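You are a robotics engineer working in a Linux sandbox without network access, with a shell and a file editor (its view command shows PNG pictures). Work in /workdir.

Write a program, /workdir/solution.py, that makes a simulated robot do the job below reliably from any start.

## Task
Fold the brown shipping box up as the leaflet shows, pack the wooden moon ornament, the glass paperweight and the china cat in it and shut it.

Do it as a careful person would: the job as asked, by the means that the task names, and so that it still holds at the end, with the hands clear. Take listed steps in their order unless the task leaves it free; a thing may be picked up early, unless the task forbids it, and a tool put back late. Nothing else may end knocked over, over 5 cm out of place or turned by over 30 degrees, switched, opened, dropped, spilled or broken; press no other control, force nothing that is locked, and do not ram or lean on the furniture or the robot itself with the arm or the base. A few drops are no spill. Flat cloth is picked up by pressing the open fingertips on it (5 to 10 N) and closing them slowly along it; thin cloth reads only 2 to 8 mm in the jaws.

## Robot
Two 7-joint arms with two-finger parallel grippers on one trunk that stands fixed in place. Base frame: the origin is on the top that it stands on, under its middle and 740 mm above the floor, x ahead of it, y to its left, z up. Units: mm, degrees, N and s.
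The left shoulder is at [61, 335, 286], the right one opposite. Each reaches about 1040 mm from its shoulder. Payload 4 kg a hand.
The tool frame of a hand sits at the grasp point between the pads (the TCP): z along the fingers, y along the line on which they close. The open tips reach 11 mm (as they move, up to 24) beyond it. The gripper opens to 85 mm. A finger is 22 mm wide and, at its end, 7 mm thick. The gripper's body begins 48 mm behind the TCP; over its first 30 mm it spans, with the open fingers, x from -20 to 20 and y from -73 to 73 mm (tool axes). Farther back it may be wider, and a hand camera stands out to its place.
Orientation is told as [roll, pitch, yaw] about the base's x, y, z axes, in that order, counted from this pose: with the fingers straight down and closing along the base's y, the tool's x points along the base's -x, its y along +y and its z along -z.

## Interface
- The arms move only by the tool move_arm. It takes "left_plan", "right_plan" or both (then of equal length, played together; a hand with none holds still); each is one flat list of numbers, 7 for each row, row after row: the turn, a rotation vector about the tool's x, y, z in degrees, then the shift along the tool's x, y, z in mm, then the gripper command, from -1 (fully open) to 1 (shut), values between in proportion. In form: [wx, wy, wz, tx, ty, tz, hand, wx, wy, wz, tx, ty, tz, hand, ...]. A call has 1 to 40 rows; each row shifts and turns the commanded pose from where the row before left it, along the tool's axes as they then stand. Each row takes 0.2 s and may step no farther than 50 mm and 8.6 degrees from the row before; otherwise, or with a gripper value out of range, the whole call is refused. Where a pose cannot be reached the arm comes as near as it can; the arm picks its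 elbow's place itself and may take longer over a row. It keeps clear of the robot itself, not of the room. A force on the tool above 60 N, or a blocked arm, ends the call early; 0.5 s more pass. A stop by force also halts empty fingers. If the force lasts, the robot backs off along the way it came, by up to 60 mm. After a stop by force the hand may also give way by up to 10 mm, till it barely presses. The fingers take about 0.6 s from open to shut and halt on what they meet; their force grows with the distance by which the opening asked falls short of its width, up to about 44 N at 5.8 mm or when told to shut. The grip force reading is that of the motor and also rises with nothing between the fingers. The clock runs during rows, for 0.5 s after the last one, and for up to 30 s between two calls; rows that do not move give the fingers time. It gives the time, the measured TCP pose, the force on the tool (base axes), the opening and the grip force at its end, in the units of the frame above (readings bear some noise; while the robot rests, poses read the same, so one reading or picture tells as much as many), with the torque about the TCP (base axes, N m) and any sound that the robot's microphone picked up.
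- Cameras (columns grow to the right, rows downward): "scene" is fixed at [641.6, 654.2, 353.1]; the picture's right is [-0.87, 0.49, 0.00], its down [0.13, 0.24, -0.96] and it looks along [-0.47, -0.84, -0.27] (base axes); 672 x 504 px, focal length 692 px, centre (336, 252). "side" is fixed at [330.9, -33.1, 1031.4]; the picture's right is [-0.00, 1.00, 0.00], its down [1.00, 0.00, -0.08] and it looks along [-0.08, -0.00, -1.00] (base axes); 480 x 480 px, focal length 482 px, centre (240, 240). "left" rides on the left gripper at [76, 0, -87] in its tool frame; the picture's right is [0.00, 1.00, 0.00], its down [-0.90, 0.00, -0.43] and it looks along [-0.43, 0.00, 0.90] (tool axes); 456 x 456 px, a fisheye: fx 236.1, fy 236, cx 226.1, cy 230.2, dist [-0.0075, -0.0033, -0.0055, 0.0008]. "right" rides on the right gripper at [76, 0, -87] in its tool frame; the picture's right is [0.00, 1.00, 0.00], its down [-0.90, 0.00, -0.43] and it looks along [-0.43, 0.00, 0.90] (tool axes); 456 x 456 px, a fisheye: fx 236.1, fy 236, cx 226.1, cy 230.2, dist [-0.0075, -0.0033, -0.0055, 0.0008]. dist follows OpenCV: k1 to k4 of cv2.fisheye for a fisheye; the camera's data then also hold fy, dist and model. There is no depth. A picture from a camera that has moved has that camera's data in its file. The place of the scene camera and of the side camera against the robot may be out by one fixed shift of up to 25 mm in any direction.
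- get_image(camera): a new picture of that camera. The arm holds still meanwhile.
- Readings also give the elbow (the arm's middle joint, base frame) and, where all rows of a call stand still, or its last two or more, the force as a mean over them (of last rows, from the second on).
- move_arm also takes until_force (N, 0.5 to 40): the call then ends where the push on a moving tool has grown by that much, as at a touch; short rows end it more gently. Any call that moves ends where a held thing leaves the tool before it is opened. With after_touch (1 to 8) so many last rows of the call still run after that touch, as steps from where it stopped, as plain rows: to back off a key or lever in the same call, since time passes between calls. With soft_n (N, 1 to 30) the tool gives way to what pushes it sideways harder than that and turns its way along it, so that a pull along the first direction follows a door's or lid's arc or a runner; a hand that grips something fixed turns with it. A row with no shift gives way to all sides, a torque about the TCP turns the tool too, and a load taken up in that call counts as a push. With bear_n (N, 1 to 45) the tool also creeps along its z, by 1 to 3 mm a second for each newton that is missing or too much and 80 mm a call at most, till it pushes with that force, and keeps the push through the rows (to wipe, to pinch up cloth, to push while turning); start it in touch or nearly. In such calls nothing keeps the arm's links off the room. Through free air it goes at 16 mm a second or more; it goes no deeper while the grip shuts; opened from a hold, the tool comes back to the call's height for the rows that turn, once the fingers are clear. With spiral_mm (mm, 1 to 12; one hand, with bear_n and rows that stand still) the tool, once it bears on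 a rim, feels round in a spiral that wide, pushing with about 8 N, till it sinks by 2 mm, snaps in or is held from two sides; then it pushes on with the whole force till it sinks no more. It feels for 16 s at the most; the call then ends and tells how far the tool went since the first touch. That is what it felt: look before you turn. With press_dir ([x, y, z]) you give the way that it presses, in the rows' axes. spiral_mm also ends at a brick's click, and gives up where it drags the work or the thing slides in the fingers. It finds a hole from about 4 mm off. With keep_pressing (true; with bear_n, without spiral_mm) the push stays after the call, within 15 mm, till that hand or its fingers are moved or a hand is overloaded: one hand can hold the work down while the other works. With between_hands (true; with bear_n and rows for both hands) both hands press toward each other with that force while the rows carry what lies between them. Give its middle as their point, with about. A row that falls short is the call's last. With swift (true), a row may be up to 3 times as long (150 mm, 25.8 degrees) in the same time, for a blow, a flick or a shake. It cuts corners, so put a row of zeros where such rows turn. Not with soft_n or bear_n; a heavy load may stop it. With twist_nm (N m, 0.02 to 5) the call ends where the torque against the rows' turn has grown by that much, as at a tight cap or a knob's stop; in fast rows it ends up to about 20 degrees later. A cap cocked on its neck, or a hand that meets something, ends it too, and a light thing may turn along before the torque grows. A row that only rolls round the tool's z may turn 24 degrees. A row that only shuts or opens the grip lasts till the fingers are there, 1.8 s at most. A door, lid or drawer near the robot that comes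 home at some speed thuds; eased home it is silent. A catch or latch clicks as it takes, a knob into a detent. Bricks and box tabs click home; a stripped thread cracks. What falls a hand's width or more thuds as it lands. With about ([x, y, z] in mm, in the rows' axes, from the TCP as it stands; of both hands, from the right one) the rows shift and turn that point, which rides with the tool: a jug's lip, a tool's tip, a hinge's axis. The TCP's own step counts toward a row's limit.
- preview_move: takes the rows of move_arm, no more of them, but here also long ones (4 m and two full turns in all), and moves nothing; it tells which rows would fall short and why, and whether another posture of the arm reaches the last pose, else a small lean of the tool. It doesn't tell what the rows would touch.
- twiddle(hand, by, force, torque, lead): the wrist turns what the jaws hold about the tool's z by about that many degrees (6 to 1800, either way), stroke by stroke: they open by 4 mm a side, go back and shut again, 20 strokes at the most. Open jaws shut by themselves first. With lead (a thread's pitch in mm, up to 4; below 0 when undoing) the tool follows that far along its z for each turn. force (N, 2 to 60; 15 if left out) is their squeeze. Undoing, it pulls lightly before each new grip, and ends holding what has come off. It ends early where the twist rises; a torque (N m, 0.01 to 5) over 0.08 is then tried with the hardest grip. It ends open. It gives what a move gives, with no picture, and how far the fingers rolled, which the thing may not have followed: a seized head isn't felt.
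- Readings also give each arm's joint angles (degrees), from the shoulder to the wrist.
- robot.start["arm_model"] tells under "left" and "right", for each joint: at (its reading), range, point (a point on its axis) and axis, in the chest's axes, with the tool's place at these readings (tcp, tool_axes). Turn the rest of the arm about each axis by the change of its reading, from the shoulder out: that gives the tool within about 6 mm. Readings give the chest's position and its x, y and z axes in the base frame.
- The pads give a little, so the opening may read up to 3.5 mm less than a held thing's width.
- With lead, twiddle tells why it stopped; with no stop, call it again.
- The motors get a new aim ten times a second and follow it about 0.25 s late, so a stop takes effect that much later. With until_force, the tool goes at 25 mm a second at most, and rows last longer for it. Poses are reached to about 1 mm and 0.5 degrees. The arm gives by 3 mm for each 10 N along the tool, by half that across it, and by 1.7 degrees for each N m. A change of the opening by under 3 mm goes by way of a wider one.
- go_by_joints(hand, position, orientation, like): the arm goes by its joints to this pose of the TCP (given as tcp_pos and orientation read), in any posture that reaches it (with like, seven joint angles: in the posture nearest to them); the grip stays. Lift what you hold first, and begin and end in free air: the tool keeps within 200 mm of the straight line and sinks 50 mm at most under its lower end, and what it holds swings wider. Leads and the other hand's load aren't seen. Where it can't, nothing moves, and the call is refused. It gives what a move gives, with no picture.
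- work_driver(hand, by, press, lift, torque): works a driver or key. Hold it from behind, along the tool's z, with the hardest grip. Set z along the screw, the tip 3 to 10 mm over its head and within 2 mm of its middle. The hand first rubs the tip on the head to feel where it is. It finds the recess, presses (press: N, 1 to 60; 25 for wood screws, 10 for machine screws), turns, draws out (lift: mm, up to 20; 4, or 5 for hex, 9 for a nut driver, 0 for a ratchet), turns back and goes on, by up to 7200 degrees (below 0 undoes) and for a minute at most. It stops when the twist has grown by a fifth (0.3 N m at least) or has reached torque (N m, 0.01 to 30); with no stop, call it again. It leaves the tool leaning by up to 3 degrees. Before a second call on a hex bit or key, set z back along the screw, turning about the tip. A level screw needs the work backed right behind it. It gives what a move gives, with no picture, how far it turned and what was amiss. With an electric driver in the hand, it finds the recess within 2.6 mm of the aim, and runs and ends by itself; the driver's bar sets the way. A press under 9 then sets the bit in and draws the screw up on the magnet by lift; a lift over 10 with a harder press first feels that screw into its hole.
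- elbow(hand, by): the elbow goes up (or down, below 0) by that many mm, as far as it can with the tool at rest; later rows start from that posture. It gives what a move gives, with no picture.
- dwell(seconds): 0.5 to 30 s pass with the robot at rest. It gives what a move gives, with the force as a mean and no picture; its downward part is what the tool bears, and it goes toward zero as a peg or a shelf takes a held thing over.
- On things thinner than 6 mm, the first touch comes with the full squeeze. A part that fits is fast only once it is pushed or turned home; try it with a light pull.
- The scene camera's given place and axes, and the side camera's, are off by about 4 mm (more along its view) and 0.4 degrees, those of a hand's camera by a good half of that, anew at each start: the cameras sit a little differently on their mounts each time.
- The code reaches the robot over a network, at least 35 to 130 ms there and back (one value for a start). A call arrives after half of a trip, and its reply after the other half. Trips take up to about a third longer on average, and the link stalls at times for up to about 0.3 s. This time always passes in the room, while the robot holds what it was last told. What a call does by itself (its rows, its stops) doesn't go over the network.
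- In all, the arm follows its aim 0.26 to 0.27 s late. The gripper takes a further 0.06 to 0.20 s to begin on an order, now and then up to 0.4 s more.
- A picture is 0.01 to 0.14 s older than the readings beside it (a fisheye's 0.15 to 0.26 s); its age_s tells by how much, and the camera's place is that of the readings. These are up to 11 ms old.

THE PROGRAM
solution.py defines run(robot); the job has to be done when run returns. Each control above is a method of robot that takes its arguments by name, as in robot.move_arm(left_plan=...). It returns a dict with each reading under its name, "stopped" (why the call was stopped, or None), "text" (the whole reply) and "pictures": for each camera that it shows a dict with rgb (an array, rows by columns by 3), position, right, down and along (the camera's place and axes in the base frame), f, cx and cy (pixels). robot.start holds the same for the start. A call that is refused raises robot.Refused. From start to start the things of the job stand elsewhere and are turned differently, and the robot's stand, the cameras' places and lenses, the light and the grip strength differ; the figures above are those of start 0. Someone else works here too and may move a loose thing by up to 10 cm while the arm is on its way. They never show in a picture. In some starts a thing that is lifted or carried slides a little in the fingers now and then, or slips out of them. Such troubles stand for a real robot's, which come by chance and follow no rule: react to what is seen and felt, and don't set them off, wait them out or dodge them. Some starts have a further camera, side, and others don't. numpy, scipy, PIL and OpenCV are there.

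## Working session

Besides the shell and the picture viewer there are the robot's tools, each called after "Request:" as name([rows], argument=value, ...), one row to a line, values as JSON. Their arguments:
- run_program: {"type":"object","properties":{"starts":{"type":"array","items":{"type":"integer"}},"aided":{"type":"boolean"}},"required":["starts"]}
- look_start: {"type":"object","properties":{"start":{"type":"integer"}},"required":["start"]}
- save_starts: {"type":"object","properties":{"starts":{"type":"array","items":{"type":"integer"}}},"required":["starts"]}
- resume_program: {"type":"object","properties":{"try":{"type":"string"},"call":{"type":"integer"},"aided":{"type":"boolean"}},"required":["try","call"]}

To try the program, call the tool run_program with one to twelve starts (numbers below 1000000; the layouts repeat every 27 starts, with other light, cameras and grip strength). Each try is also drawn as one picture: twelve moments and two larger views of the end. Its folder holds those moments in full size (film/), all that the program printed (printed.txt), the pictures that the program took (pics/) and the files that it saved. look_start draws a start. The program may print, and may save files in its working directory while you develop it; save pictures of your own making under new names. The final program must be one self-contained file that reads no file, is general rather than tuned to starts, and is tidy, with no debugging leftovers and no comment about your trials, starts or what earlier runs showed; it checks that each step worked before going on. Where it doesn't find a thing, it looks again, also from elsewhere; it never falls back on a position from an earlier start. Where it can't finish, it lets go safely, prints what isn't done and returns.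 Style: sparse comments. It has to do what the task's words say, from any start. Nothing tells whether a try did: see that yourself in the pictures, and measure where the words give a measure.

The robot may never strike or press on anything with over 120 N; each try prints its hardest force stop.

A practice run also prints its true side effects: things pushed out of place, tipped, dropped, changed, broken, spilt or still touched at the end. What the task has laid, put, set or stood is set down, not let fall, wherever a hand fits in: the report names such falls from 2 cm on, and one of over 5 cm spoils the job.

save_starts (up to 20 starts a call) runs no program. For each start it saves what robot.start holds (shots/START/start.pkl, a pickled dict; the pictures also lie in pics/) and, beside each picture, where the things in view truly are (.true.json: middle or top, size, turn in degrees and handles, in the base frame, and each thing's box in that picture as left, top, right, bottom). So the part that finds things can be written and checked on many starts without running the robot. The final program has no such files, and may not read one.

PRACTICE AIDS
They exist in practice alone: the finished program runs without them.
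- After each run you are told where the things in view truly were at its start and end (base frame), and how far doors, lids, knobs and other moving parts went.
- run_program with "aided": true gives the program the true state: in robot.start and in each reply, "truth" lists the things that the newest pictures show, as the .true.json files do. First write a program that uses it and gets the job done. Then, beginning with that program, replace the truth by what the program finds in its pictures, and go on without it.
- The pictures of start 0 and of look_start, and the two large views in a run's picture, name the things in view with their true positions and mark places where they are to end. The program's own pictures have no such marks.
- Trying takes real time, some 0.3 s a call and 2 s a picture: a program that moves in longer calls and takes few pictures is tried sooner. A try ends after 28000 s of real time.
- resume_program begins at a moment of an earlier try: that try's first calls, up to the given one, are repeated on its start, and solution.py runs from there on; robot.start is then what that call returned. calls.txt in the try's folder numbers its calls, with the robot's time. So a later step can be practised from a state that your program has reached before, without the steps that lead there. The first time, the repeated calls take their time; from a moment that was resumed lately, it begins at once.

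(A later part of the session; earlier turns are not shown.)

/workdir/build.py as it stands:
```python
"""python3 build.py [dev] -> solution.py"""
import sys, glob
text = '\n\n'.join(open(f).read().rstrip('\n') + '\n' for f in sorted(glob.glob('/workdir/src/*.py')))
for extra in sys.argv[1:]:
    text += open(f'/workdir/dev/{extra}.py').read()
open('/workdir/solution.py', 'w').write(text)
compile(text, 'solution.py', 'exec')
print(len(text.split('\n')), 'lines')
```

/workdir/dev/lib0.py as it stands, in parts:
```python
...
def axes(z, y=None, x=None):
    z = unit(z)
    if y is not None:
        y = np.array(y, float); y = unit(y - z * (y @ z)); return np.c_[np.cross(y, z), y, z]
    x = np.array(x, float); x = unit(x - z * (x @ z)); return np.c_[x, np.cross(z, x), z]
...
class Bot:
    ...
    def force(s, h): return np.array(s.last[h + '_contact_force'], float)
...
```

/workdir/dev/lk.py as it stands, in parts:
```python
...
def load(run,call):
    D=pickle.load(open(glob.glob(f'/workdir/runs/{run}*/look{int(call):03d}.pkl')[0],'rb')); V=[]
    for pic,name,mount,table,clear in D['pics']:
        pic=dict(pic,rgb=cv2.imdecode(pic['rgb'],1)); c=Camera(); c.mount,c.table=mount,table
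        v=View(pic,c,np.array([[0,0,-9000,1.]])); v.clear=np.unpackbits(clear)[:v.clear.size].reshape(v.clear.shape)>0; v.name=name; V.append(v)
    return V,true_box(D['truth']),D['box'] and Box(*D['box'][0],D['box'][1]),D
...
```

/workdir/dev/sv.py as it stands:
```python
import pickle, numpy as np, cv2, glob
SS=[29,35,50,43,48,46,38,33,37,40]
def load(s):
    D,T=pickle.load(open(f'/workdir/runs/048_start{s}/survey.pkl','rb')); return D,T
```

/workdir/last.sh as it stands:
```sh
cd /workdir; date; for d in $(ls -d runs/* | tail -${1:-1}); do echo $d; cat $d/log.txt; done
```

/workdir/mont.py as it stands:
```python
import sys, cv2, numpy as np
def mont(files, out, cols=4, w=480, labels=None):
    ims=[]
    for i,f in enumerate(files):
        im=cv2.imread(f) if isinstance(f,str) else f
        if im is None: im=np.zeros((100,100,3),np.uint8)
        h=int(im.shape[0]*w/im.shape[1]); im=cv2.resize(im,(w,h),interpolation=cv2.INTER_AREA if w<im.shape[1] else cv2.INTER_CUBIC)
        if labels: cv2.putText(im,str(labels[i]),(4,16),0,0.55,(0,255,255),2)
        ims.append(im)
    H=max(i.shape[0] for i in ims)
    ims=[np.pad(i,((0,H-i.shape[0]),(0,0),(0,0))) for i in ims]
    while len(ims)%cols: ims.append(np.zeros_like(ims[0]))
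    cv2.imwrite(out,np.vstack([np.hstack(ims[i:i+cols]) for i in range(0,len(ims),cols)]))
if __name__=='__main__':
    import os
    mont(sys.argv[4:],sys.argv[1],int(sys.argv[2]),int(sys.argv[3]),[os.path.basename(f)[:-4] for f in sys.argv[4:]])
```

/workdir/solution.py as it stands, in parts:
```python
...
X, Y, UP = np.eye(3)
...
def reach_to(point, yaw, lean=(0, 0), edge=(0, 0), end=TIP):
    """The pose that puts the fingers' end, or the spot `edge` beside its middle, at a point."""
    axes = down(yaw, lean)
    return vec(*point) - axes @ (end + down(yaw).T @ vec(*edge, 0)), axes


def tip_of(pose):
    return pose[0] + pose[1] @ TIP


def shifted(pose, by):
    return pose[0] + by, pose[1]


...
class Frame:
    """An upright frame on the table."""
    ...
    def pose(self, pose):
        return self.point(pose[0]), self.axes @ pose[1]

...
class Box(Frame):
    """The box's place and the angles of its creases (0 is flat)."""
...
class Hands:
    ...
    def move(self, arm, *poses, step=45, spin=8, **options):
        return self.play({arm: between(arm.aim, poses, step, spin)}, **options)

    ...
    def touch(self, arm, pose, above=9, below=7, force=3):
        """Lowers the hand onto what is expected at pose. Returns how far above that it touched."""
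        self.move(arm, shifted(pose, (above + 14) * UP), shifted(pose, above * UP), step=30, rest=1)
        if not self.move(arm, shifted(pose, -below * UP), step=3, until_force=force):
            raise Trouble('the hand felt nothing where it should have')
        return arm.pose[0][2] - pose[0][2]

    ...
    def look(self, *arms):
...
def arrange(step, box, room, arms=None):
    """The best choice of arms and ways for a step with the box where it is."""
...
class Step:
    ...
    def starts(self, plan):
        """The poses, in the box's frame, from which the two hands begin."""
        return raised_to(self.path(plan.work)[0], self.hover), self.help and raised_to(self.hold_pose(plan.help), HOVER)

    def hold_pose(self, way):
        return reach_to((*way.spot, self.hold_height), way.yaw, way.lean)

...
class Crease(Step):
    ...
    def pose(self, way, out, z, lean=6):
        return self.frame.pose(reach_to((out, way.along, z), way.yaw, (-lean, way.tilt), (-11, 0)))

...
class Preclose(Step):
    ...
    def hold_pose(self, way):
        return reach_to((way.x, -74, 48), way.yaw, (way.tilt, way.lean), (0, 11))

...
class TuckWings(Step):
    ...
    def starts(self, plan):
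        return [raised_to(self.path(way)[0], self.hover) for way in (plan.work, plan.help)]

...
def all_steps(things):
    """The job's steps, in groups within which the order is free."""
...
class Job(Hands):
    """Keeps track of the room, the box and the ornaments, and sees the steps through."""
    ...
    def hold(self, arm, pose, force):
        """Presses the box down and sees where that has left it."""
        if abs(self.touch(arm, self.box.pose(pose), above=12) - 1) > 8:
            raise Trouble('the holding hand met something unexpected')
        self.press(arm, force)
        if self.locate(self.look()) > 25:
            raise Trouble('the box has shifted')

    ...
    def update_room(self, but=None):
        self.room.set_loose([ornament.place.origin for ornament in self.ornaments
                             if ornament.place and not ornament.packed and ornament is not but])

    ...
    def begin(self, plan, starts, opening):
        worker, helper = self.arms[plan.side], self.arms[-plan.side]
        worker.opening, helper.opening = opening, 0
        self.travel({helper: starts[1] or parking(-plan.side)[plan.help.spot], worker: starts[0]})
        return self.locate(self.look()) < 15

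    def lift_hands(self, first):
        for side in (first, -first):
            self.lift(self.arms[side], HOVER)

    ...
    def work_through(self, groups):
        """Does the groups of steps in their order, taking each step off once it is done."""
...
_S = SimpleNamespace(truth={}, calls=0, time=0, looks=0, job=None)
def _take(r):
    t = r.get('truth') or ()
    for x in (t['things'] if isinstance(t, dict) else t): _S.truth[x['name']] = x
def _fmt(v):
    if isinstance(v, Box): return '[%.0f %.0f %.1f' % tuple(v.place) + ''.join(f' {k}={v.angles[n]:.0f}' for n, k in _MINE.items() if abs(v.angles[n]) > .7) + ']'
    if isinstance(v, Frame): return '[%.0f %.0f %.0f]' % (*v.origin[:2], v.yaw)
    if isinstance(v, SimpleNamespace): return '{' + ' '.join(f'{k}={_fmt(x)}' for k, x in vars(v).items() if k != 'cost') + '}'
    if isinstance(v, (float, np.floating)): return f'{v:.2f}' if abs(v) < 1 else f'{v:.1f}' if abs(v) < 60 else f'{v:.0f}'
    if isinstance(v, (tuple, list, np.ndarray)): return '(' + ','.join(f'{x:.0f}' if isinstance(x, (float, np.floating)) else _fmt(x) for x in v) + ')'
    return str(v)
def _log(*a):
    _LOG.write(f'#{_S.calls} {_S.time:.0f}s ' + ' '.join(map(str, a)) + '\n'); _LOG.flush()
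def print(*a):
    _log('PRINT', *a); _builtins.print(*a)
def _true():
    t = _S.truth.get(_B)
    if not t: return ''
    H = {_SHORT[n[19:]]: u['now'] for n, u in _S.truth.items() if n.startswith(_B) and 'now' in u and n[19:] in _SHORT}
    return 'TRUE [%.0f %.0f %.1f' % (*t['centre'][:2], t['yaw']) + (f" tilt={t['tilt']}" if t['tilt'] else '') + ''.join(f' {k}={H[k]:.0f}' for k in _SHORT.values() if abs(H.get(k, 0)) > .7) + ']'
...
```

View /workdir/runs/050_start40/film.png

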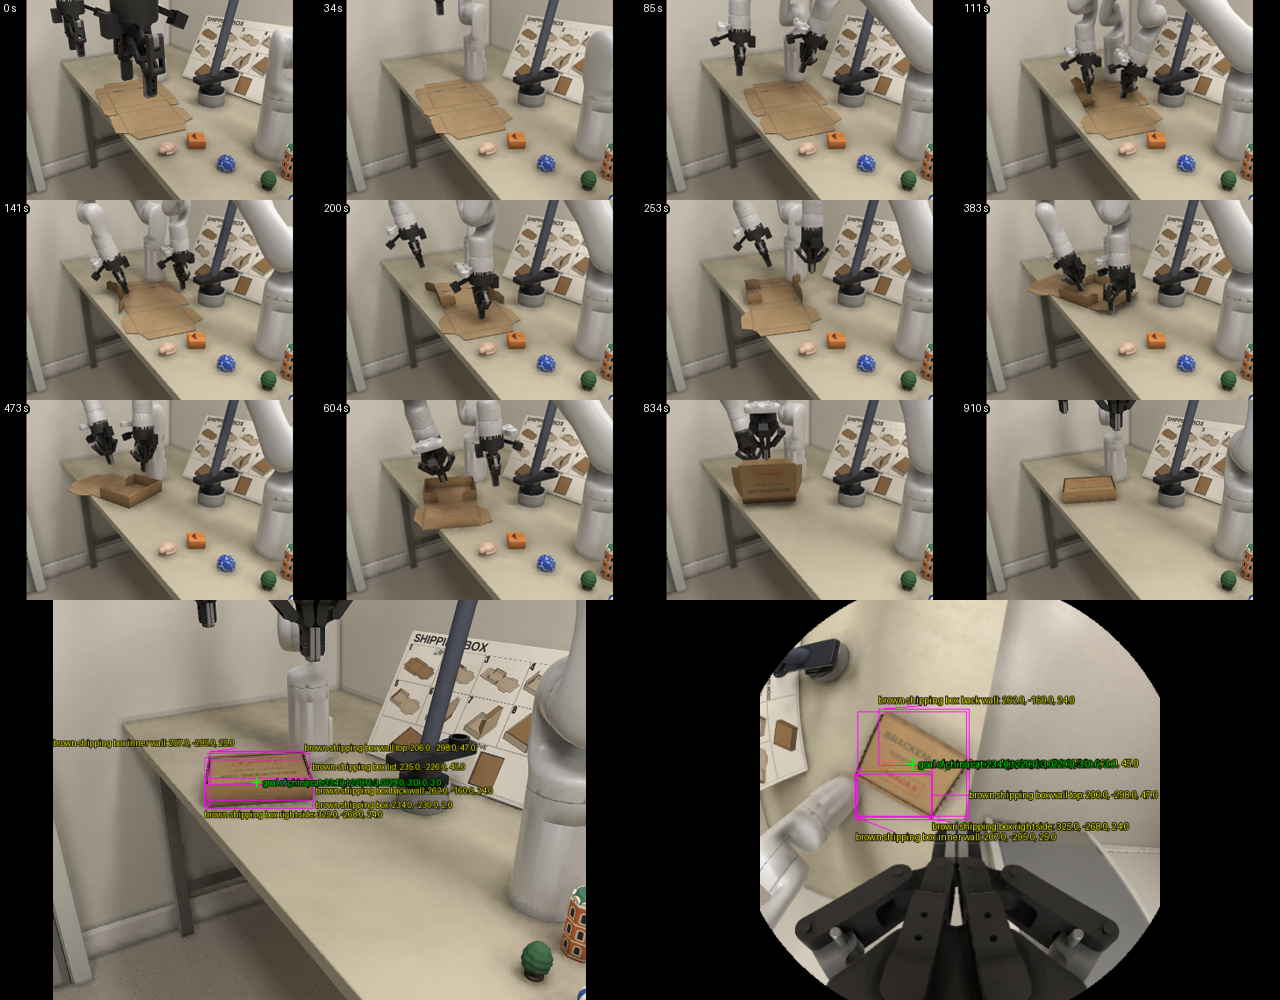

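```bash
cd /workdir; grep -v 'choose' runs/050_start48/log.txt | cut -c1-250 | sed -n '1,200p' | awk '/raising the front plan/{f=1} f||/DONE|FAILED|place|slide/' | head -70; grep -n 'locate' runs/050_start40/log.txt | sed -n '12,19p' | cut -c1-220
```

```text
#44 84s DONE folding the right side up [196 120 326.3 RS=90 RFE=-30 RBE=-28] TRUE [197 121 -34.0 RS=90 RFE=-30 RBE=-30]
#73 136s DONE folding the left side up [203 114 326.0 RS=93 LS=86 RFE=-31 LFE=-21 RBE=-26 LBE=-22] TRUE [203 116 -34.0 RS=90 LS=87 RFE=-30 LFE=-16 RBE=-30 LBE=-16]
#94 171s DONE folding the right back ear in [203 116 326.1 RS=86 LS=88 RFE=-29 LFE=-15 RBE=88 LBE=-22] TRUE [204 116 -34.0 RS=87 LS=87 RFE=-30 LFE=-16 RBE=87 LBE=-16]
#112 198s DONE folding the right front ear in [202 116 326.2 RS=87 LS=89 RFE=90 LFE=-19 RBE=87 LBE=-17] TRUE [204 117 -34.0 RS=86 LS=87 RFE=89 LFE=-16 RBE=87 LBE=-16]
#130 228s FAILED folding the left back ear in [261 83 341.9 RS=88 LS=89 RFE=90 LFE=-15 RBE=86 LBE=10] TRUE [262 83 -18.0 RS=86 LS=87 RFE=89 LFE=-16 RBE=86 LBE=10 FW=1 BW=-1 LID=1]
#148 254s FAILED folding the left back ear in [329 66 358.5 RS=88 LS=89 RFE=90 LFE=-15 RBE=85 LBE=14] TRUE [329 66 -2.0 RS=86 LS=87 RFE=89 LFE=-15 RBE=86 LBE=16 FW=1 BW=-1]
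#148 254s place place=(249,-14,369) promise=16.9 now=5.0 step=folding the left front ear in 
#148 254s slide place=(249,-14,369) stop=(249,-14,369) plan={score=17.6 margin=19.7 side=-1 work={spot=(-99,0) turn=0 lean=0} help={spot=1}} 
#178 326s FAILED folding the left front ear in [292 32 378.0 RS=88 LS=87 RFE=92 RBE=88 LBE=13] TRUE [291 33 18.0 RS=86 LS=87 RFE=88 LFE=2 RBE=86 LBE=15 IW=1 BW=-1 LID=1]
#196 354s FAILED folding the left back ear in [342 4 372.3 RS=86 LS=87 RFE=91 RBE=87 LBE=15] TRUE [342 5 12.0 RS=86 LS=87 RFE=88 LFE=2 RBE=86 LBE=17]
#196 354s place place=(242,44,529) promise=17.4 now=-35.8 step=folding the left front ear in 
#196 354s slide place=(242,44,529) stop=(242,44,529) plan={score=17.7 margin=20.0 side=1 work={spot=(-101,0) turn=180 lean=0} help={spot=0}} 
#226 435s DONE folding the left front ear in [241 47 529.3 RS=87 LS=83 RFE=92 LFE=91 RBE=84 LBE=15] TRUE [241 46 169.0 RS=86 LS=84 RFE=88 LFE=86 RBE=86 LBE=17]
#244 462s DONE folding the left back ear in [240 47 529.1 RS=87 LS=83 RFE=91 LFE=91 RBE=86 LBE=89] TRUE [241 46 169.0 RS=86 LS=83 RFE=88 LFE=86 RBE=86 LBE=88]
#244 462s plan step=raising the front plan={score=12.2 margin=16.5 side=-1 work={hand=-1 yaw=-90 lean=0} help={spot=(0,25) yaw=0 lean=(20,0)}} 
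#251 484s locate box=[240 47 528.9 RS=87 LS=83 RFE=91 LFE=89 RBE=86 LBE=89] share=0.96 TRUE [241 46 169.0 RS=86 LS=83 RFE=88 LFE=86 RBE=86 LBE=88]
#256 489s locate box=[240 46 529.0 RS=86 LS=83 RFE=90 LFE=87 RBE=86 LBE=89] share=0.87 TRUE [241 46 169.0 RS=86 LS=83 RFE=88 LFE=86 RBE=86 LBE=88]
#262 498s front edge y=-168 force=5.6 push=5.5 ground=0.11 
#274 517s locate box=[240 47 528.8 RS=87 LS=82 RFE=90 LFE=88 RBE=86 LBE=88 FW=50 WT=2 IW=1] share=0.93 TRUE [241 46 169.0 RS=86 LS=83 RFE=89 LFE=86 RBE=86 LBE=88 FW=48 WT=1 IW=1]
#274 517s locate box=[240 47 528.8 RS=87 LS=82 RFE=90 LFE=90 RBE=85 LBE=88 FW=50 WT=2 IW=1] share=0.94 TRUE [241 46 169.0 RS=86 LS=83 RFE=89 LFE=86 RBE=86 LBE=88 FW=48 WT=1 IW=1]
#274 517s DONE raising the front [240 47 528.8 RS=87 LS=82 RFE=90 LFE=90 RBE=85 LBE=88 FW=50 WT=2 IW=1] TRUE [241 46 169.0 RS=86 LS=83 RFE=89 LFE=86 RBE=86 LBE=88 FW=48 WT=1 IW=1]
#274 517s plan step=locking the front plan={score=13.9 margin=20.0 side=-1 work={x=-15 yaw=-90 tilt=-12} help={spot=(0,58) yaw=90 lean=(20,0)}} 
#279 524s locate box=[240 47 528.8 RS=87 LS=84 RFE=90 LFE=90 RBE=85 LBE=88 FW=49 WT=2 IW=1] share=0.91 TRUE [241 46 169.0 RS=86 LS=83 RFE=89 LFE=86 RBE=86 LBE=88 FW=48 WT=1 IW=1]
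#284 529s locate box=[240 47 529.1 RS=86 LS=83 RFE=91 LFE=90 RBE=85 LBE=88 FW=49 WT=2 IW=1] share=0.85 TRUE [241 45 169.0 RS=86 LS=83 RFE=88 LFE=86 RBE=86 LBE=88 FW=48 WT=1 IW=1]
#288 538s roll angle=30 force=(-1,2,6) TRUE [241 45 169.0 RS=90 LS=90 RFE=89 LFE=89 RBE=86 LBE=88 FW=84 WT=83 IW=43]
#289 540s roll angle=60 force=(-1,4,1) TRUE [241 45 169.0 RS=90 LS=90 RFE=90 LFE=90 RBE=86 LBE=88 FW=88 WT=92 IW=60]
#290 541s roll angle=90 force=(0,30,22) TRUE [242 47 169.0 RS=90 LS=90 RFE=90 LFE=90 RBE=86 LBE=88 FW=89 WT=96 IW=63]
#291 543s PRINT While locking the front: the inner wall jammed.
#296 547s locate box=[241 49 529.2 RS=91 LS=86 RFE=91 LFE=90 RBE=84 LBE=88 FW=49 WT=2 IW=1] share=0.67 TRUE [242 47 169.0 RS=90 LS=87 RFE=89 LFE=86 RBE=86 LBE=88 FW=51 WT=51 IW=32]
#296 547s locate box=[240 49 529.2 RS=91 LS=86 RFE=91 LFE=90 RBE=83 LBE=88 FW=75 WT=2 IW=1] share=0.79 TRUE [242 47 169.0 RS=90 LS=87 RFE=89 LFE=86 RBE=86 LBE=88 FW=51 WT=51 IW=32]
#296 547s FAILED locking the front [240 49 529.2 RS=91 LS=86 RFE=91 LFE=90 RBE=83 LBE=88 FW=75 WT=2 IW=1] TRUE [242 47 169.0 RS=90 LS=87 RFE=89 LFE=86 RBE=86 LBE=88 FW=51 WT=51 IW=32]
#296 547s plan step=locking the front plan={score=14.3 margin=20.0 side=-1 work={x=-15 yaw=-90 tilt=-12} help={spot=(0,58) yaw=90 lean=(20,0)}} 
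#300 552s locate box=[241 49 529.2 RS=91 LS=88 RFE=91 LFE=90 RBE=83 LBE=88 FW=75 WT=2 IW=1] share=0.89 TRUE [242 47 169.0 RS=90 LS=87 RFE=89 LFE=86 RBE=86 LBE=88 FW=51 WT=51 IW=32]
#305 558s locate box=[241 49 529.4 RS=89 LS=87 RFE=91 LFE=89 RBE=83 LBE=88 FW=74 WT=2 IW=1] share=0.83 TRUE [242 47 169.0 RS=90 LS=87 RFE=88 LFE=86 RBE=86 LBE=88 FW=51 WT=51 IW=32]
#309 566s roll angle=30 force=(-0,-0,-0) TRUE [242 47 169.0 RS=90 LS=87 RFE=88 LFE=86 RBE=86 LBE=88 FW=51 WT=51 IW=32]
#310 568s roll angle=60 force=(0,-0,-0) TRUE [242 47 169.0 RS=90 LS=87 RFE=88 LFE=86 RBE=86 LBE=88 FW=51 WT=51 IW=32]
#311 569s roll angle=90 force=(-0,0,0) TRUE [242 47 169.0 RS=90 LS=87 RFE=88 LFE=86 RBE=86 LBE=88 FW=51 WT=51 IW=32]
#312 570s push push=7 reached=-77 force=(-0,-0,-0) TRUE [242 47 169.0 RS=90 LS=87 RFE=88 LFE=86 RBE=86 LBE=88 FW=50 WT=51 IW=31]
#315 576s PRINT While locking the front: the hand felt nothing where it should have.
#320 580s locate box=[240 49 529.1 RS=91 LS=88 RFE=91 LFE=89 RBE=83 LBE=88 FW=63 WT=2 IW=1] share=0.75 TRUE [241 47 169.0 RS=90 LS=87 RFE=88 LFE=86 RBE=86 LBE=88 FW=44 WT=48 IW=30]
#320 580s locate box=[240 49 529.2 RS=91 LS=88 RFE=91 LFE=89 RBE=83 LBE=88 FW=63 WT=2 IW=1] share=0.75 TRUE [241 47 169.0 RS=90 LS=87 RFE=88 LFE=86 RBE=86 LBE=88 FW=44 WT=48 IW=30]
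#320 580s FAILED locking the front [240 49 529.2 RS=91 LS=88 RFE=91 LFE=89 RBE=83 LBE=88 FW=63 WT=2 IW=1] TRUE [241 47 169.0 RS=90 LS=87 RFE=88 LFE=86 RBE=86 LBE=88 FW=44 WT=48 IW=30]
#320 580s plan step=locking the front plan={score=14.4 margin=20.0 side=-1 work={x=-15 yaw=-90 tilt=-12} help={spot=(0,58) yaw=90 lean=(20,0)}} 
#324 585s locate box=[240 49 529.3 RS=91 LS=88 RFE=91 LFE=89 RBE=83 LBE=87 FW=64 WT=2 IW=1] share=0.65 TRUE [241 47 169.0 RS=90 LS=87 RFE=88 LFE=86 RBE=86 LBE=88 FW=44 WT=48 IW=30]
#329 590s locate box=[240 49 529.5 RS=90 LS=88 RFE=91 LFE=89 RBE=83 LBE=87 FW=65 WT=2 IW=1] share=0.51 TRUE [241 47 169.0 RS=90 LS=87 RFE=88 LFE=86 RBE=86 LBE=88 FW=44 WT=48 IW=30]
#333 599s roll angle=30 force=(-0,-0,0) TRUE [241 47 169.0 RS=90 LS=87 RFE=88 LFE=86 RBE=86 LBE=88 FW=44 WT=48 IW=30]
#334 600s roll angle=60 force=(0,-0,-0) TRUE [241 47 169.0 RS=90 LS=87 RFE=88 LFE=86 RBE=86 LBE=88 FW=44 WT=48 IW=30]
#335 602s roll angle=90 force=(-0,-0,0) TRUE [241 47 169.0 RS=90 LS=87 RFE=88 LFE=86 RBE=86 LBE=88 FW=44 WT=48 IW=30]
#336 603s push push=7 reached=-75 force=(0,-0,-0) TRUE [241 47 169.0 RS=90 LS=87 RFE=88 LFE=86 RBE=86 LBE=88 FW=44 WT=48 IW=30]
#339 609s PRINT While locking the front: the hand felt nothing where it should have.
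#344 613s locate box=[240 49 529.2 RS=91 LS=88 RFE=91 LFE=89 RBE=82 LBE=87 FW=63 WT=2 IW=1] share=0.76 TRUE [241 47 169.0 RS=90 LS=87 RFE=88 LFE=86 RBE=86 LBE=88 FW=44 WT=48 IW=30]
#344 613s locate box=[240 49 529.3 RS=91 LS=87 RFE=91 LFE=89 RBE=82 LBE=87 FW=63 WT=2 IW=1] share=0.75 TRUE [241 47 169.0 RS=90 LS=87 RFE=88 LFE=86 RBE=86 LBE=88 FW=44 WT=48 IW=30]
#344 613s FAILED locking the front [240 49 529.3 RS=91 LS=87 RFE=91 LFE=89 RBE=82 LBE=87 FW=63 WT=2 IW=1] TRUE [241 47 169.0 RS=90 LS=87 RFE=88 LFE=86 RBE=86 LBE=88 FW=44 WT=48 IW=30]
#344 613s plan step=locking the front plan={score=14.4 margin=20.0 side=-1 work={x=-15 yaw=-90 tilt=-12} help={spot=(0,58) yaw=90 lean=(20,0)}} 
#348 618s locate box=[240 49 529.3 RS=91 LS=88 RFE=91 LFE=89 RBE=82 LBE=87 FW=63 WT=2 IW=1] share=0.64 TRUE [241 47 169.0 RS=90 LS=87 RFE=88 LFE=86 RBE=86 LBE=88 FW=44 WT=48 IW=30]
#353 623s locate box=[240 49 529.6 RS=89 LS=87 RFE=91 LFE=89 RBE=82 LBE=87 FW=63 WT=2 IW=1] share=0.53 TRUE [241 47 169.0 RS=90 LS=87 RFE=88 LFE=86 RBE=86 LBE=88 FW=44 WT=48 IW=30]
#357 632s roll angle=30 force=(-0,-0,-0) TRUE [242 47 169.0 RS=90 LS=87 RFE=88 LFE=86 RBE=86 LBE=88 FW=44 WT=48 IW=30]
#358 633s roll angle=60 force=(-0,0,-0) TRUE [242 46 169.0 RS=90 LS=87 RFE=88 LFE=86 RBE=86 LBE=88 FW=44 WT=48 IW=30]
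#359 635s roll angle=90 force=(-0,0,0) TRUE [242 46 169.0 RS=90 LS=87 RFE=88 LFE=86 RBE=86 LBE=88 FW=44 WT=48 IW=30]
#360 636s push push=7 reached=-74 force=(-0,0,-0) TRUE [242 46 169.0 RS=90 LS=87 RFE=88 LFE=86 RBE=86 LBE=88 FW=44 WT=48 IW=30]
#363 642s PRINT While locking the front: the hand felt nothing where it should have.
#368 646s locate box=[241 49 529.2 RS=91 LS=88 RFE=91 LFE=89 RBE=82 LBE=87 FW=64 WT=2 IW=1] share=0.75 TRUE [242 47 169.0 RS=90 LS=87 RFE=88 LFE=86 RBE=86 LBE=88 FW=44 WT=48 IW=30]
#368 646s locate box=[241 49 529.3 RS=91 LS=88 RFE=91 LFE=89 RBE=82 LBE=87 FW=64 WT=2 IW=1] share=0.75 TRUE [242 47 169.0 RS=90 LS=87 RFE=88 LFE=86 RBE=86 LBE=88 FW=44 WT=48 IW=30]
#368 646s FAILED locking the front [241 49 529.3 RS=91 LS=88 RFE=91 LFE=89 RBE=82 LBE=87 FW=64 WT=2 IW=1] TRUE [242 47 169.0 RS=90 LS=87 RFE=88 LFE=86 RBE=86 LBE=88 FW=44 WT=48 IW=30]
#368 646s plan step=locking the front plan={score=14.4 margin=20.0 side=-1 work={x=-15 yaw=-90 tilt=-12} help={spot=(0,58) yaw=90 lean=(20,0)}} 
#372 650s locate box=[240 49 529.3 RS=91 LS=88 RFE=91 LFE=89 RBE=82 LBE=87 FW=65 WT=2 IW=1] share=0.66 TRUE [242 47 169.0 RS=90 LS=87 RFE=88 LFE=86 RBE=86 LBE=88 FW=44 WT=48 IW=30]
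#377 656s locate box=[241 49 529.6 RS=89 LS=87 RFE=91 LFE=89 RBE=82 LBE=87 FW=65 WT=2 IW=1] share=0.52 TRUE [242 47 169.0 RS=90 LS=87 RFE=88 LFE=86 RBE=86 LBE=88 FW=44 WT=48 IW=30]
#381 665s roll angle=30 force=(-0,-0,0) TRUE [242 46 169.0 RS=90 LS=87 RFE=88 LFE=86 RBE=86 LBE=88 FW=44 WT=48 IW=30]
#382 666s roll angle=60 force=(-0,0,0) TRUE [242 46 169.0 RS=90 LS=87 RFE=88 LFE=86 RBE=86 LBE=88 FW=44 WT=48 IW=30]
#383 668s roll angle=90 force=(0,-0,-0) TRUE [242 46 169.0 RS=90 LS=87 RFE=88 LFE=86 RBE=86 LBE=88 FW=44 WT=48 IW=30]
24:#97 176s locate box=[197 -178 348.4 RS=92 LS=93 RFE=-31 LFE=-29 RBE=-30 LBE=-25] share=0.94 TRUE [197 -174 -12.0 RS=91 LS=88 RFE=-32 LFE=-24 RBE=-32 LBE=-24]
25:#106 193s locate box=[198 -177 348.2 RS=84 LS=92 RFE=-32 LFE=-28 RBE=90 LBE=-24] share=0.96 TRUE [198 -174 -12.0 RS=81 LS=88 RFE=-32 LFE=-24 RBE=90 LBE=-24]
27:#106 193s locate box=[198 -177 348.2 RS=83 LS=92 RFE=-33 LFE=-28 RBE=90 LBE=-24] share=0.97 TRUE [198 -174 -12.0 RS=81 LS=88 RFE=-32 LFE=-24 RBE=90 LBE=-24]
30:#110 198s locate box=[197 -177 348.1 RS=82 LS=92 RFE=-34 LFE=-27 RBE=90 LBE=-23] share=1.00 TRUE [198 -174 -12.0 RS=81 LS=88 RFE=-32 LFE=-24 RBE=90 LBE=-24]
31:#115 204s locate box=[196 -177 348.2 RS=82 LS=93 RFE=-35 LFE=-27 RBE=90 LBE=-24] share=0.96 TRUE [198 -174 -12.0 RS=81 LS=88 RFE=-32 LFE=-24 RBE=90 LBE=-24]
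32:#124 220s locate box=[197 -177 348.2 RS=87 LS=92 RFE=90 LFE=-27 RBE=89 LBE=-24] share=0.99 TRUE [198 -174 -12.0 RS=86 LS=88 RFE=84 LFE=-24 RBE=90 LBE=-24]
34:#124 220s locate box=[197 -177 348.2 RS=88 LS=92 RFE=90 LFE=-27 RBE=89 LBE=-24] share=0.99 TRUE [198 -174 -12.0 RS=86 LS=88 RFE=84 LFE=-24 RBE=90 LBE=-24]
37:#129 228s locate box=[198 -175 348.0 RS=88 LS=93 RFE=90 LFE=-26 RBE=89 LBE=-24] share=0.98 TRUE [198 -174 -12.0 RS=86 LS=88 RFE=84 LFE=-24 RBE=90 LBE=-24]
```

```bash
cd /workdir; grep -h -E 'ear in' runs/050_start48/log.txt runs/050_start40/log.txt runs/049_start4*/log.txt | grep -E 'plan|DONE|FAILED' | sed -E 's/\[.*TRUE//; s/plan=\{score=[^ ]* margin=[^ ]* //' | cut -c1-170; grep -n -A28 'def ear' dev/ops.py dev/lib1.py dev/e10.py dev/ops2.py | head -80
```

```text
#73 136s plan step=folding the right back ear in side=1 work={yaw=0 lean=(0,14)} help={spot=(0,-30) yaw=180 lean=(0,0)}} 
#94 171s DONE folding the right back ear in  [204 116 -34.0 RS=87 LS=87 RFE=-30 LFE=-16 RBE=87 LBE=-16]
#94 171s plan step=folding the right front ear in side=-1 work={yaw=180 lean=(-14,0)} help={spot=(0,220) yaw=0 lean=(0,20)}} 
#112 198s DONE folding the right front ear in  [204 117 -34.0 RS=86 LS=87 RFE=89 LFE=-16 RBE=87 LBE=-16]
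#112 198s plan step=folding the left back ear in side=-1 work={yaw=0 lean=(14,0)} help={spot=(0,220) yaw=0 lean=(0,20)}} 
#130 228s FAILED folding the left back ear in  [262 83 -18.0 RS=86 LS=87 RFE=89 LFE=-16 RBE=86 LBE=10 FW=1 BW=-1 LID=1]
#130 228s plan step=folding the left back ear in side=-1 work={yaw=0 lean=(14,0)} help={spot=(0,220) yaw=0 lean=(0,20)}} 
#148 254s FAILED folding the left back ear in  [329 66 -2.0 RS=86 LS=87 RFE=89 LFE=-15 RBE=86 LBE=16 FW=1 BW=-1]
#160 300s plan step=folding the left front ear in side=-1 work={yaw=90 lean=(10,10)} help={spot=(0,220) yaw=270 lean=(20,0)}} 
#178 326s FAILED folding the left front ear in  [291 33 18.0 RS=86 LS=87 RFE=88 LFE=2 RBE=86 LBE=15 IW=1 BW=-1 LID=1]
#178 326s plan step=folding the left back ear in side=1 work={yaw=0 lean=(14,0)} help={spot=(0,-150) yaw=90 lean=(0,0)}} 
#196 354s FAILED folding the left back ear in  [342 5 12.0 RS=86 LS=87 RFE=88 LFE=2 RBE=86 LBE=17]
#208 408s plan step=folding the left front ear in side=1 work={yaw=270 lean=(-0,-14)} help={spot=(0,30) yaw=180 lean=(0,0)}} 
#226 435s DONE folding the left front ear in  [241 46 169.0 RS=86 LS=84 RFE=88 LFE=86 RBE=86 LBE=17]
#226 435s plan step=folding the left back ear in side=-1 work={yaw=270 lean=(0,0)} help={spot=(0,-150) yaw=270 lean=(-14,-14)}} 
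#244 462s DONE folding the left back ear in  [241 46 169.0 RS=86 LS=83 RFE=88 LFE=86 RBE=86 LBE=88]
#88 166s plan step=folding the right back ear in side=-1 work={yaw=0 lean=(14,0)} help={spot=(0,220) yaw=0 lean=(0,0)}} 
#106 193s DONE folding the right back ear in  [198 -174 -12.0 RS=81 LS=88 RFE=-32 LFE=-24 RBE=90 LBE=-24]
#106 193s plan step=folding the right front ear in side=-1 work={yaw=0 lean=(14,0)} help={spot=(0,220) yaw=0 lean=(0,0)}} 
#124 220s DONE folding the right front ear in  [198 -174 -12.0 RS=86 LS=88 RFE=84 LFE=-24 RBE=90 LBE=-24]
#124 220s plan step=folding the left back ear in side=1 work={yaw=270 lean=(10,-10)} help={spot=(60,-150) yaw=0 lean=(20,0)}} 
#143 250s FAILED folding the left back ear in  [227 -219 -17.0 RS=86 LS=87 RFE=84 LFE=-49 RBE=90 LBE=7]
#143 250s plan step=folding the left back ear in side=1 work={yaw=270 lean=(0,0)} help={spot=(0,-30) yaw=0 lean=(20,0)}} 
#161 275s DONE folding the left back ear in  [227 -218 -17.0 RS=86 LS=83 RFE=84 LFE=-45 RBE=89 LBE=91]
#175 328s plan step=folding the left front ear in side=-1 work={yaw=180 lean=(-14,0)} help={spot=(0,-150) yaw=0 lean=(0,0)}} 
#194 357s DONE folding the left front ear in  [230 -221 -157.0 RS=86 LS=86 RFE=84 LFE=90 RBE=89 LBE=91]
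#158 298s plan step=folding the right back ear in side=-1 work={yaw=0 lean=(-10,10)} help={spot=(0,-150) yaw=270 lean=(0,0)}} 
#178 325s DONE folding the right back ear in  [279 -89 -65.0 RS=88 LS=90 RFE=-35 LFE=-33 RBE=88 LBE=-33 BW=-1]
#178 325s plan step=folding the left front ear in side=1 work={yaw=0 lean=(14,0)} help={spot=(0,220) yaw=0 lean=(0,0)}} 
#187 338s FAILED folding the left front ear in  [279 -89 -65.0 RS=88 LS=90 RFE=-35 LFE=-33 RBE=88 LBE=-33 LID=-1]
#187 338s plan step=folding the left back ear in side=1 work={yaw=270 lean=(10,-10)} help={spot=(0,220) yaw=0 lean=(0,0)}} 
#196 351s FAILED folding the left back ear in  [279 -89 -65.0 RS=88 LS=90 RFE=-35 LFE=-33 RBE=87 LBE=-33 LID=-1]
#196 351s plan step=folding the left back ear in side=1 work={yaw=270 lean=(10,-10)} help={spot=(0,220) yaw=0 lean=(0,0)}} 
#203 360s FAILED folding the left back ear in  [279 -89 -65.0 RS=88 LS=90 RFE=-35 LFE=-33 RBE=87 LBE=-33 BW=-1 LID=-1]
#203 360s plan step=folding the left back ear in side=1 work={yaw=270 lean=(10,-10)} help={spot=(0,220) yaw=0 lean=(0,0)}} 
#210 369s FAILED folding the left back ear in  [279 -89 -65.0 tilt=1 RS=88 LS=90 RFE=-35 LFE=-33 RBE=87 LBE=-33 BW=-1 LID=-1]
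#210 369s plan step=folding the left back ear in side=1 work={yaw=270 lean=(10,-10)} help={spot=(0,220) yaw=0 lean=(0,0)}} 
#217 379s FAILED folding the left back ear in  [279 -89 -65.0 RS=88 LS=90 RFE=-35 LFE=-33 RBE=87 LBE=-33 LID=-1]
dev/ops.py:29:def ear(b, s, e, work, yaw, over=150, r=40):
dev/ops.py-30-    """e=-1 front, +1 back"""
dev/ops.py-31-    W = frame(b); R = W.down(yaw); mv = stepper(b, work, W, TIP)
dev/ops.py-32-    hx, hy = (4.6, 11) if yaw % 180 else (11, 4.6)
dev/ops.py-33-    def P(t, gap=0):
dev/ops.py-34-        n = 1.5 + hy * abs(sind(t)) + hx * abs(cosd(t)) + gap
dev/ops.py-35-        return W(s * (100 - r * sind(t) + n * cosd(t)), e * (73.4 + r * cosd(t) + n * sind(t)), 9)
dev/ops.py-36-    work.travel(P(-25, 12) + UP * 50, R, 1, 80); work.go(P(-25, 12), step=15)
dev/ops.py-37-    mv([P(t, -1) for t in range(-15, 91, 15)] + [P(t, -1) for t in np.linspace(100, over, 5)], 'over')
dev/ops.py-38-    b.take(b.r.dwell(seconds=3))
dev/ops.py-39-    mv([P(t, 2) for t in np.linspace(over, 80, 5)], 'rel')
dev/ops.py-40-    work.lift(60)
dev/ops.py-41-def grip_for(w): return 1 - 2 * w / 85
dev/ops.py-42-def chain(fw, wt, iw):
dev/ops.py-43-    a = np.cumsum([fw, wt, iw]); L = vec(45, 6.7, 44)
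dev/ops.py-44-    return vec(95.7 - L @ cosd(a), L @ sind(a))
dev/ops.py-45-def front_up(b, work, hold, x0=43, yaw=-90, k=1):
dev/ops.py-46-    W = frame(b); R0 = W.down(yaw); Y = W.dir(0, 1, 0)
dev/ops.py-47-    off = lambda s: R0.T @ W.dir(s * k * 45.5, 11, 0) + OPEN_TIP
dev/ops.py-48-    A, Bf = off(1), off(-1)
dev/ops.py-49-    R = lambda roll, skew: turn(UP, k * skew) @ turn(Y, -k * roll) @ R0
dev/ops.py-50-    hold.hold(W(0, 58, 3), W.down(90, (0, 18)), 42)
dev/ops.py-51-    xa, xb = x0 + k * 45.5, x0 - k * 45.5
dev/ops.py-52-    work.travel(W(xa, -181, 6), R(-1, 4), -1, 100, A); work.touch(-UP, 15); z0 = work.at(A)[2]
dev/ops.py-53-    mv = stepper(b, work, W, A)
dev/ops.py-54-    work.go(W(xa, -178, z0 - .3), off=A)
dev/ops.py-55-    W = frame(b); y0 = -171; work.go(W(xa, -174, z0 - .3), off=A, step=2)
dev/ops.py-56-    P = lambda x, c, d, dz=0: W(x, y0 + c[0] + d, z0 + c[1] + dz)
dev/ops.py-57-    c = chain(6, 6, 6)
```

```bash
cd /workdir; ls runs/050_start48/film runs/050_start48 | head -80; sed -n 112,131p runs/050_start48/calls.txt | cut -c1-200
```

```text
runs/050_start48:
calls.txt
film
film.png
log.txt
look005.pkl
look009.pkl
look013.pkl
look016.pkl
look019.pkl
look025.pkl
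look030.pkl
look044.pkl
look053.pkl
look058.pkl
look073.pkl
look080.pkl
look085.pkl
look094.pkl
look098.pkl
look103.pkl
look112.pkl
look116.pkl
look121.pkl
look130.pkl
look134.pkl
look139.pkl
look148.pkl
look152.pkl
look160.pkl
look164.pkl
look169.pkl
look178.pkl
look182.pkl
look187.pkl
look196.pkl
look200.pkl
look208.pkl
look212.pkl
look217.pkl
look226.pkl
look230.pkl
look235.pkl
look244.pkl
look251.pkl
look256.pkl
look274.pkl
look279.pkl
look284.pkl
look296.pkl
look300.pkl
look305.pkl
look320.pkl
look324.pkl
look329.pkl
look344.pkl
look348.pkl
look353.pkl
look368.pkl
look372.pkl
look377.pkl
look392.pkl
pics
printed.txt
room.pkl
solution.py
state019.pkl
state044.pkl
state073.pkl
state094.pkl
state112.pkl
state130.pkl
state160.pkl
state178.pkl
state208.pkl
state226.pkl
state244.pkl
state274.pkl
state296.pkl
state320.pkl
112 197.9 s get_image
113 200.3 s preview_move
114 206.1 s move_arm
115 206.1 s get_image
116 206.3 s get_image
117 208.6 s move_arm
118 210.4 s move_arm
119 211.8 s move_arm
120 211.8 s get_image
121 212.0 s get_image
122 214.6 s move_arm
123 218.1 s move_arm
124 221.7 s dwell
125 223.6 s move_arm
126 225.2 s move_arm
127 226.6 s move_arm
128 228.1 s move_arm
129 228.2 s get_image
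130 228.4 s get_image
131 231.2 s preview_move
```

```bash
cd /workdir; grep -n -A34 'def roll' dev/ops.py dev/e10.py dev/ops2.py | cut -c1-200 | head -90; cat dev/tv.py
```

```text
dev/ops.py:69:def roll_over(b, work, x=20, yaw=-90):
dev/ops.py-70-    W = frame(b); R = lambda l: W.down(yaw, (0, l)); off = R(0).T @ W.dir(0, -11, 0) + TIP
dev/ops.py-71-    mv = stepper(b, work, W, off)
dev/ops.py-72-    P = lambda y, z, l=0: (W(x, y, z), R(l))
dev/ops.py-73-    work.travel(W(x, -185, 62), R(0), 1, 120, off)
dev/ops.py-74-    mv([P(y - 22, z) for y, z in ((-140, 62), (-120, 70), (-100, 78), (-80, 82), (-70, 82))], 'up')
dev/ops.py-75-    mv([P(y - 22, z) for y, z in ((-60, 78), (-52, 71), (-44, 62), (-38, 53), (-30, 47))], 'over')
dev/ops.py-76-    mv([P(-45, 45), P(-40, 43)], 'flat')
dev/ops.py-77-    arc = lambda f, r, d: P(-69.8 + r * cosd(f) + (1.5 - d) * sind(f), 46.5 - r * sind(f) + (1.5 - d) * cosd(f), min(12, f / 5))
dev/ops.py-78-    for fs in ((10, 20, 30), (40, 50, 60), (70, 80), (90,)):
dev/ops.py-79-        r = mv([arc(f, 30 + f / 22, 3) for f in fs], f'down {fs[-1]}')
dev/ops.py-80-    for d in (6, 9):
dev/ops.py-81-        r = mv([arc(90, 34, d)], f'push {d}')
dev/ops.py-82-    print(r['text'][:300])
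dev/ops.py-83-    mv([P(-55, 16, 12)], 'rel')
dev/ops.py-84-    work.lift(80)
dev/ops.py-85-def crease(b, hinge, out, w, work, hold, hold_at, over, t=6, flip=False, hflip=False, H=21):
dev/ops.py-86-    """hinge (x,y) in box frame, out: outward bearing"""
dev/ops.py-87-    W0 = frame(b); c = W0(*hinge, 0); W = Frame(c[0], c[1], W0.yaw + out)
dev/ops.py-88-    off = vec(11 if flip else -11, 0, 23.8); k = w / 45.5
dev/ops.py-89-    R = lambda lean: W.down(180 if flip else 0, (-lean, 0))
dev/ops.py-90-    hold.hold(W(*hold_at, 3), W.down(0 if hflip else 180, (-10, 0)), 42)
dev/ops.py-91-    work.travel(W(w + 6.5, 0, 6), R(6), 1, 160, off); work.touch(-UP, 15); z0 = work.at(off)[2]
dev/ops.py-92-    mv = stepper(b, work, W, off, hold)
dev/ops.py-93-    P = lambda u, z, l: (W(u, 0, z0 + z), R(l))
dev/ops.py-94-    u = w - 16.5
dev/ops.py-95-    mv([P(w + 3.5, -.5, 6), P(w - .5, -1, 6), P(w - 6.5, -1.5, 6), P(w - 11.5, -2, 6), P(u, -2, 6)], 'in')
dev/ops.py-96-    for _ in range(2):
dev/ops.py-97-        lack = H - work.force @ W.dir(1, 0, 0)
dev/ops.py-98-        if lack < 2: break
dev/ops.py-99-        u -= min(8, lack); mv([P(u, -2, 6)], 'more')
dev/ops.py-100-    edge = W.local(work.at(off))[0]; d = edge - u; h = edge - w
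dev/ops.py-101-    arc = lambda t, d: P(h + w * cosd(t) - d, w * sind(t) - 2, 6)
dev/ops.py-102-    mv([arc(t, d) for t in (3, 6, 10, 14, 18, 22)], 'arc')
dev/ops.py-103-    mv([arc(t, d * q) for t, q in ((26, .95), (31, .85), (36, .75), (42, .6))], 'arc')
import sys; sys.path.insert(0,'/workdir/dev'); sys.path.insert(0,'/workdir')
import time, pickle
from mont import mont
import sv
def use(*names):
    g={}
    for n in names: exec(compile(open(f'/workdir/src/{n}.py').read(),n,'exec'),g)
    return g
def survey_views(G,s):
    import numpy as np
    D,T=sv.load(s); cams={'left':G['Camera'](),'right':G['Camera']()}; V=[]
    for n,c,r in D:
        S=[G['TRUNK']]
        for a,sg in (('left',1),('right',-1)):
            R=G['Rotation'].from_euler('xyz',r[a+'_orientation'],degrees=True).as_matrix()@np.diag([-1.,1,-1])
            C,rad,_=G['arm_at'](sg,np.array(r[a+'_tcp_pos']),R,0,np.array(r[a+'_elbow']))
            Q=np.c_[C,rad]
            S.append(np.r_[Q[[0,5]],Q[-2:]] if a==n else Q)
        V.append(G['View'](c,cams[n],np.vstack(S)))
    return V,T,cams
```

```bash
cd /workdir; cat > dev/resume.py <<'EOF'


# ---- resuming (development only) ----
import glob as _glob
def _restore(robot, name, call):
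    folder = _glob.glob(f'/workdir/runs/{name}*')[0]
    state = _pickle.load(open(f'{folder}/state{call:03d}.pkl', 'rb')); saved = _pickle.load(open(f'{folder}/room.pkl', 'rb'))
    _pickle.dump(saved, open('room.pkl', 'wb'))
    _take(robot.start); _S.calls = call
    job = Job(robot); job.box = Box(*state['box'][0], state['box'][1]); job.clicks = state['clicks']
    job.room.things, job.room.front = saved['things'].astype(np.float32) * 2, saved['front']
    for s, a in job.arms.items():
        a.camera.mount, a.camera.table = state['cams'][s]; a.aim, a.opening, a.pressing = state['arms'][s]
    for o, (place, packed) in zip(job.ornaments, state['things']): o.place, o.packed = place and Frame(*place), packed
    job.update_room()
    groups = all_steps(job.ornaments)
    while not any(s.name == state['step'] for s in groups[0]): groups.pop(0)
    groups[0] = [s for s in groups[0] if s.name == state['step'] or not all(job.box.angles[n] > .6 * v for n, v in s.result.items() if v > 0)]
    return job, groups
def run(robot):
    job, groups = _restore(robot, *RESUME[:2])
    try:
        if 'experiment' in globals(): experiment(job, groups)
        else: job.work_through(groups[:RESUME[2]])
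    except Trouble as t: print('TROUBLE', t)
    except Exception: _log('CRASH', _tb.format_exc()); raise
    _log('END', _true(), 'cpu', round(_time.process_time()))
EOF
cat > res.sh <<'EOF'
# usage: res.sh RUN CALL NGROUPS [experiment file]
cd /workdir; python3 build.py patch resume $4 >/dev/null; echo "RESUME = ('$1', $2, $3)" >> solution.py
EOF
cat > dev/x1.py <<'EOF'


def _ang():
    return ' '.join(w for w in _true()[5:].strip(' []').split() if w[:2] in ('FW', 'WT', 'IW') or w[0] in '-0123456789')
def experiment(job, groups):
    step = groups[0][0]
    plan = arrange(step, job.box, job.room, job.arms)
    job.begin(plan, [pose and job.box.pose(pose) for pose in step.starts(plan)], 0)
    arm, helper, way = job.arms[plan.side], job.arms[-plan.side], plan.work
    job.hold(helper, step.hold_pose(plan.help), 42)
    def go(*points):
        for point in points:
            job.move(arm, job.box.pose(step.pose(way, *point)))
            _log(_fmt(point), 'F', _fmt(job.box.axes.T @ arm.force), _ang())
    go((-178, 100), (-178, 60), (-162, 62), (-142, 70), (-122, 78), (-102, 83), (-84, 84), (-70, 80), (-58, 73), (-50, 66), (-45, 60), (-42, 52),
       (-41, 44), (-41, 36, 0), (-44, 28, 3), (-48, 21, 5), (-53, 16, 8), (-59, 16, 10), (-65, 17, 12), (-71, 18, 12), (-77, 19, 12), (-83, 19, 12), (-88, 19, 12), (-72, 19, 12), (-60, 19, 12), (-50, 19, 10), (-48, 70))
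    job.look()
    job.touch(arm, job.box.pose(reach_to((way.x, -72, 48), way.yaw)), above=14)
    for _ in range(6):
        if arm.force[2] < 27:
            job.move(arm, shifted(arm.aim, -3 * UP)); _log(tip_of(arm.pose)[2], 'F', _fmt(job.box.axes.T @ arm.force), _ang())
    job.lift_hands(plan.side); job.look()
EOF
bash res.sh 050_start48 274 1 x1
```

```text
(no output)
```

Request:
resume_program(try="050_start48", call=274, aided=true)

```text
start 48: the program ran to its end; ended at 522 s after 4 calls; force stops 1, the hardest at 85 N; side effects: none; picture: runs/051_start48/film.png
truly, at the start (base frame, mm): brown shipping box middle [199.0, 119.0, 2.0], turned -34.0 degrees; wooden moon ornament middle [104.0, 557.0, 14.0], turned 116.0 degrees; brown shipping box inside top [200.0, 121.0, 3.0], turned -34.0 degrees; glass paperweight middle [249.0, 530.0, 16.0], turned -83.0 degrees; china cat middle [314.0, 630.0, 14.0], turned 141.0 degrees; brown shipping box right side middle [300.0, 52.0, 2.0], turned to 0.0 degrees (shut 90.0, open 0.0); brown shipping box right back ear middle [355.0, 134.0, 2.0], turned to 0.0 degrees (shut 90.0, open 0.0); brown shipping box right front ear middle [244.0, -33.0, 2.0], turned to -0.0 degrees (shut 90.0, open 0.0); brown shipping box right lid wing middle [400.0, 221.0, 2.0], turned to 0.0 degrees (shut 90.0, open 0.0); wide tower middle [105.0, 820.0, 47.0], turned 90.0 degrees; brown shipping box back wall middle [254.0, 202.0, 2.0], turned to -0.0 degrees (shut 90.0, open 0.0); model tree middle [185.0, 820.0, 22.0], turned 90.0 degrees; brown shipping box front wall middle [144.0, 37.0, 2.0], turned to -0.0 degrees (shut 90.0, open 0.0); brown shipping box wall top middle [130.0, 15.0,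 2.0], turned to -0.0 degrees (shut 90.0, open 0.0); brown shipping box lid middle [306.0, 280.0, 2.0], turned to -0.0 degrees (shut 90.0, open 0.0); brown shipping box inner wall middle [116.0, -6.0, 2.0], turned to 0.0 degrees (shut 90.0, open 0.0)
truly, at the end (base frame, mm): brown shipping box middle [346.0, 87.0, 2.0], turned -21.0 degrees; wooden moon ornament middle [104.0, 557.0, 14.0], turned 116.0 degrees; brown shipping box inside top [347.0, 88.0, 3.0], turned -21.0 degrees; glass paperweight middle [249.0, 530.0, 16.0], turned -83.0 degrees; china cat middle [314.0, 630.0, 14.0], turned 141.0 degrees; brown shipping box left front ear middle [204.0, 34.0, 21.0], turned to -16.5 degrees (shut 90.0, open 0.0); brown shipping box wall top middle [300.0, -30.0, 2.0], turned to 0.8 degrees (shut 90.0, open 0.0); brown shipping box inner wall middle [291.0, -54.0, 3.0], turned to 0.4 degrees (shut 90.0, open 0.0); brown shipping box front wall middle [310.0, -6.0, 2.0], turned to 1.0 degrees (shut 90.0, open 0.0); brown shipping box left side middle [248.0, 125.0, 23.0], turned to 74.4 degrees (shut 90.0, open 0.0); brown shipping box right front ear middle [387.0, -9.0, 27.0], turned to 88.8 degrees (shut 90.0, open 0.0); brown shipping box left back ear middle [299.0, 189.0, 30.0], turned to 77.9 degrees (shut 90.0, open 0.0); brown shipping box right side middle [440.0, 50.0, 24.0], turned to 84.2 degrees (shut 90.0, open 0.0); brown shipping box back wall middle [382.0, 179.0, 2.0], turned to -0.0 degrees (shut 90.0, open 0.0); brown shipping box right back ear middle [444.0, 128.0, 26.0], turned to 87.1 degrees (shut 90.0, open 0.0); brown shipping box left lid wing middle [313.0, 310.0, 2.0], turned to 0.2 degrees (shut 90.0, open 0.0)
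truly, parts that move: brown shipping box right side turns from 90 (shut) to 0 (open) degrees: 0 at the start, 0 to 152.5 on the way, 84.2 at the end; brown shipping box right back ear turns from 90 (shut) to 0 (open) degrees: 0 at the start, -51.6 to 152.8 on the way, 87.1 at the end; brown shipping box right front ear turns from 90 (shut) to 0 (open) degrees: -0 at the start, -51.7 to 155.2 on the way, 88.8 at the end; brown shipping box right lid wing turns from 90 (shut) to 0 (open) degrees: 0 at the start, 0 to 0.1 on the way, 0.1 at the end; brown shipping box back wall turns from 90 (shut) to 0 (open) degrees: -0 at the start, -10.2 to 0.2 on the way, -0 at the end; brown shipping box front wall turns from 90 (shut) to 0 (open) degrees: -0 at the start, -0.1 to 6.4 on the way, 1 at the end; brown shipping box wall top turns from 90 (shut) to 0 (open) degrees: -0 at the start, -0 to 0.9 on the way, 0.8 at the end; brown shipping box lid turns from 90 (shut) to 0 (open) degrees: -0 at the start, -0.2 to 0.8 on the way, -0.1 at the end
TROUBLE the box is not where it was
```

```bash
cd /workdir; bash last.sh | cut -c1-200
```

```text
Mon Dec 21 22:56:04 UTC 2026
runs/051_start48
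#278 522s locate box=[368 216 525.8 RS=89 LS=84 RFE=90 LFE=90 RBE=85 LBE=88 FW=50 WT=2 IW=1] share=0.22 TRUE [346 87 -21.0 RS=84 LS=74 RFE=89 LFE=-16 RBE=87 LBE=78 FW=1 WT=1]
#278 522s PRINT TROUBLE the box is not where it was
#278 522s END TRUE [346 87 -21.0 RS=84 LS=74 RFE=89 LFE=-16 RBE=87 LBE=78 FW=1 WT=1] cpu 4
```

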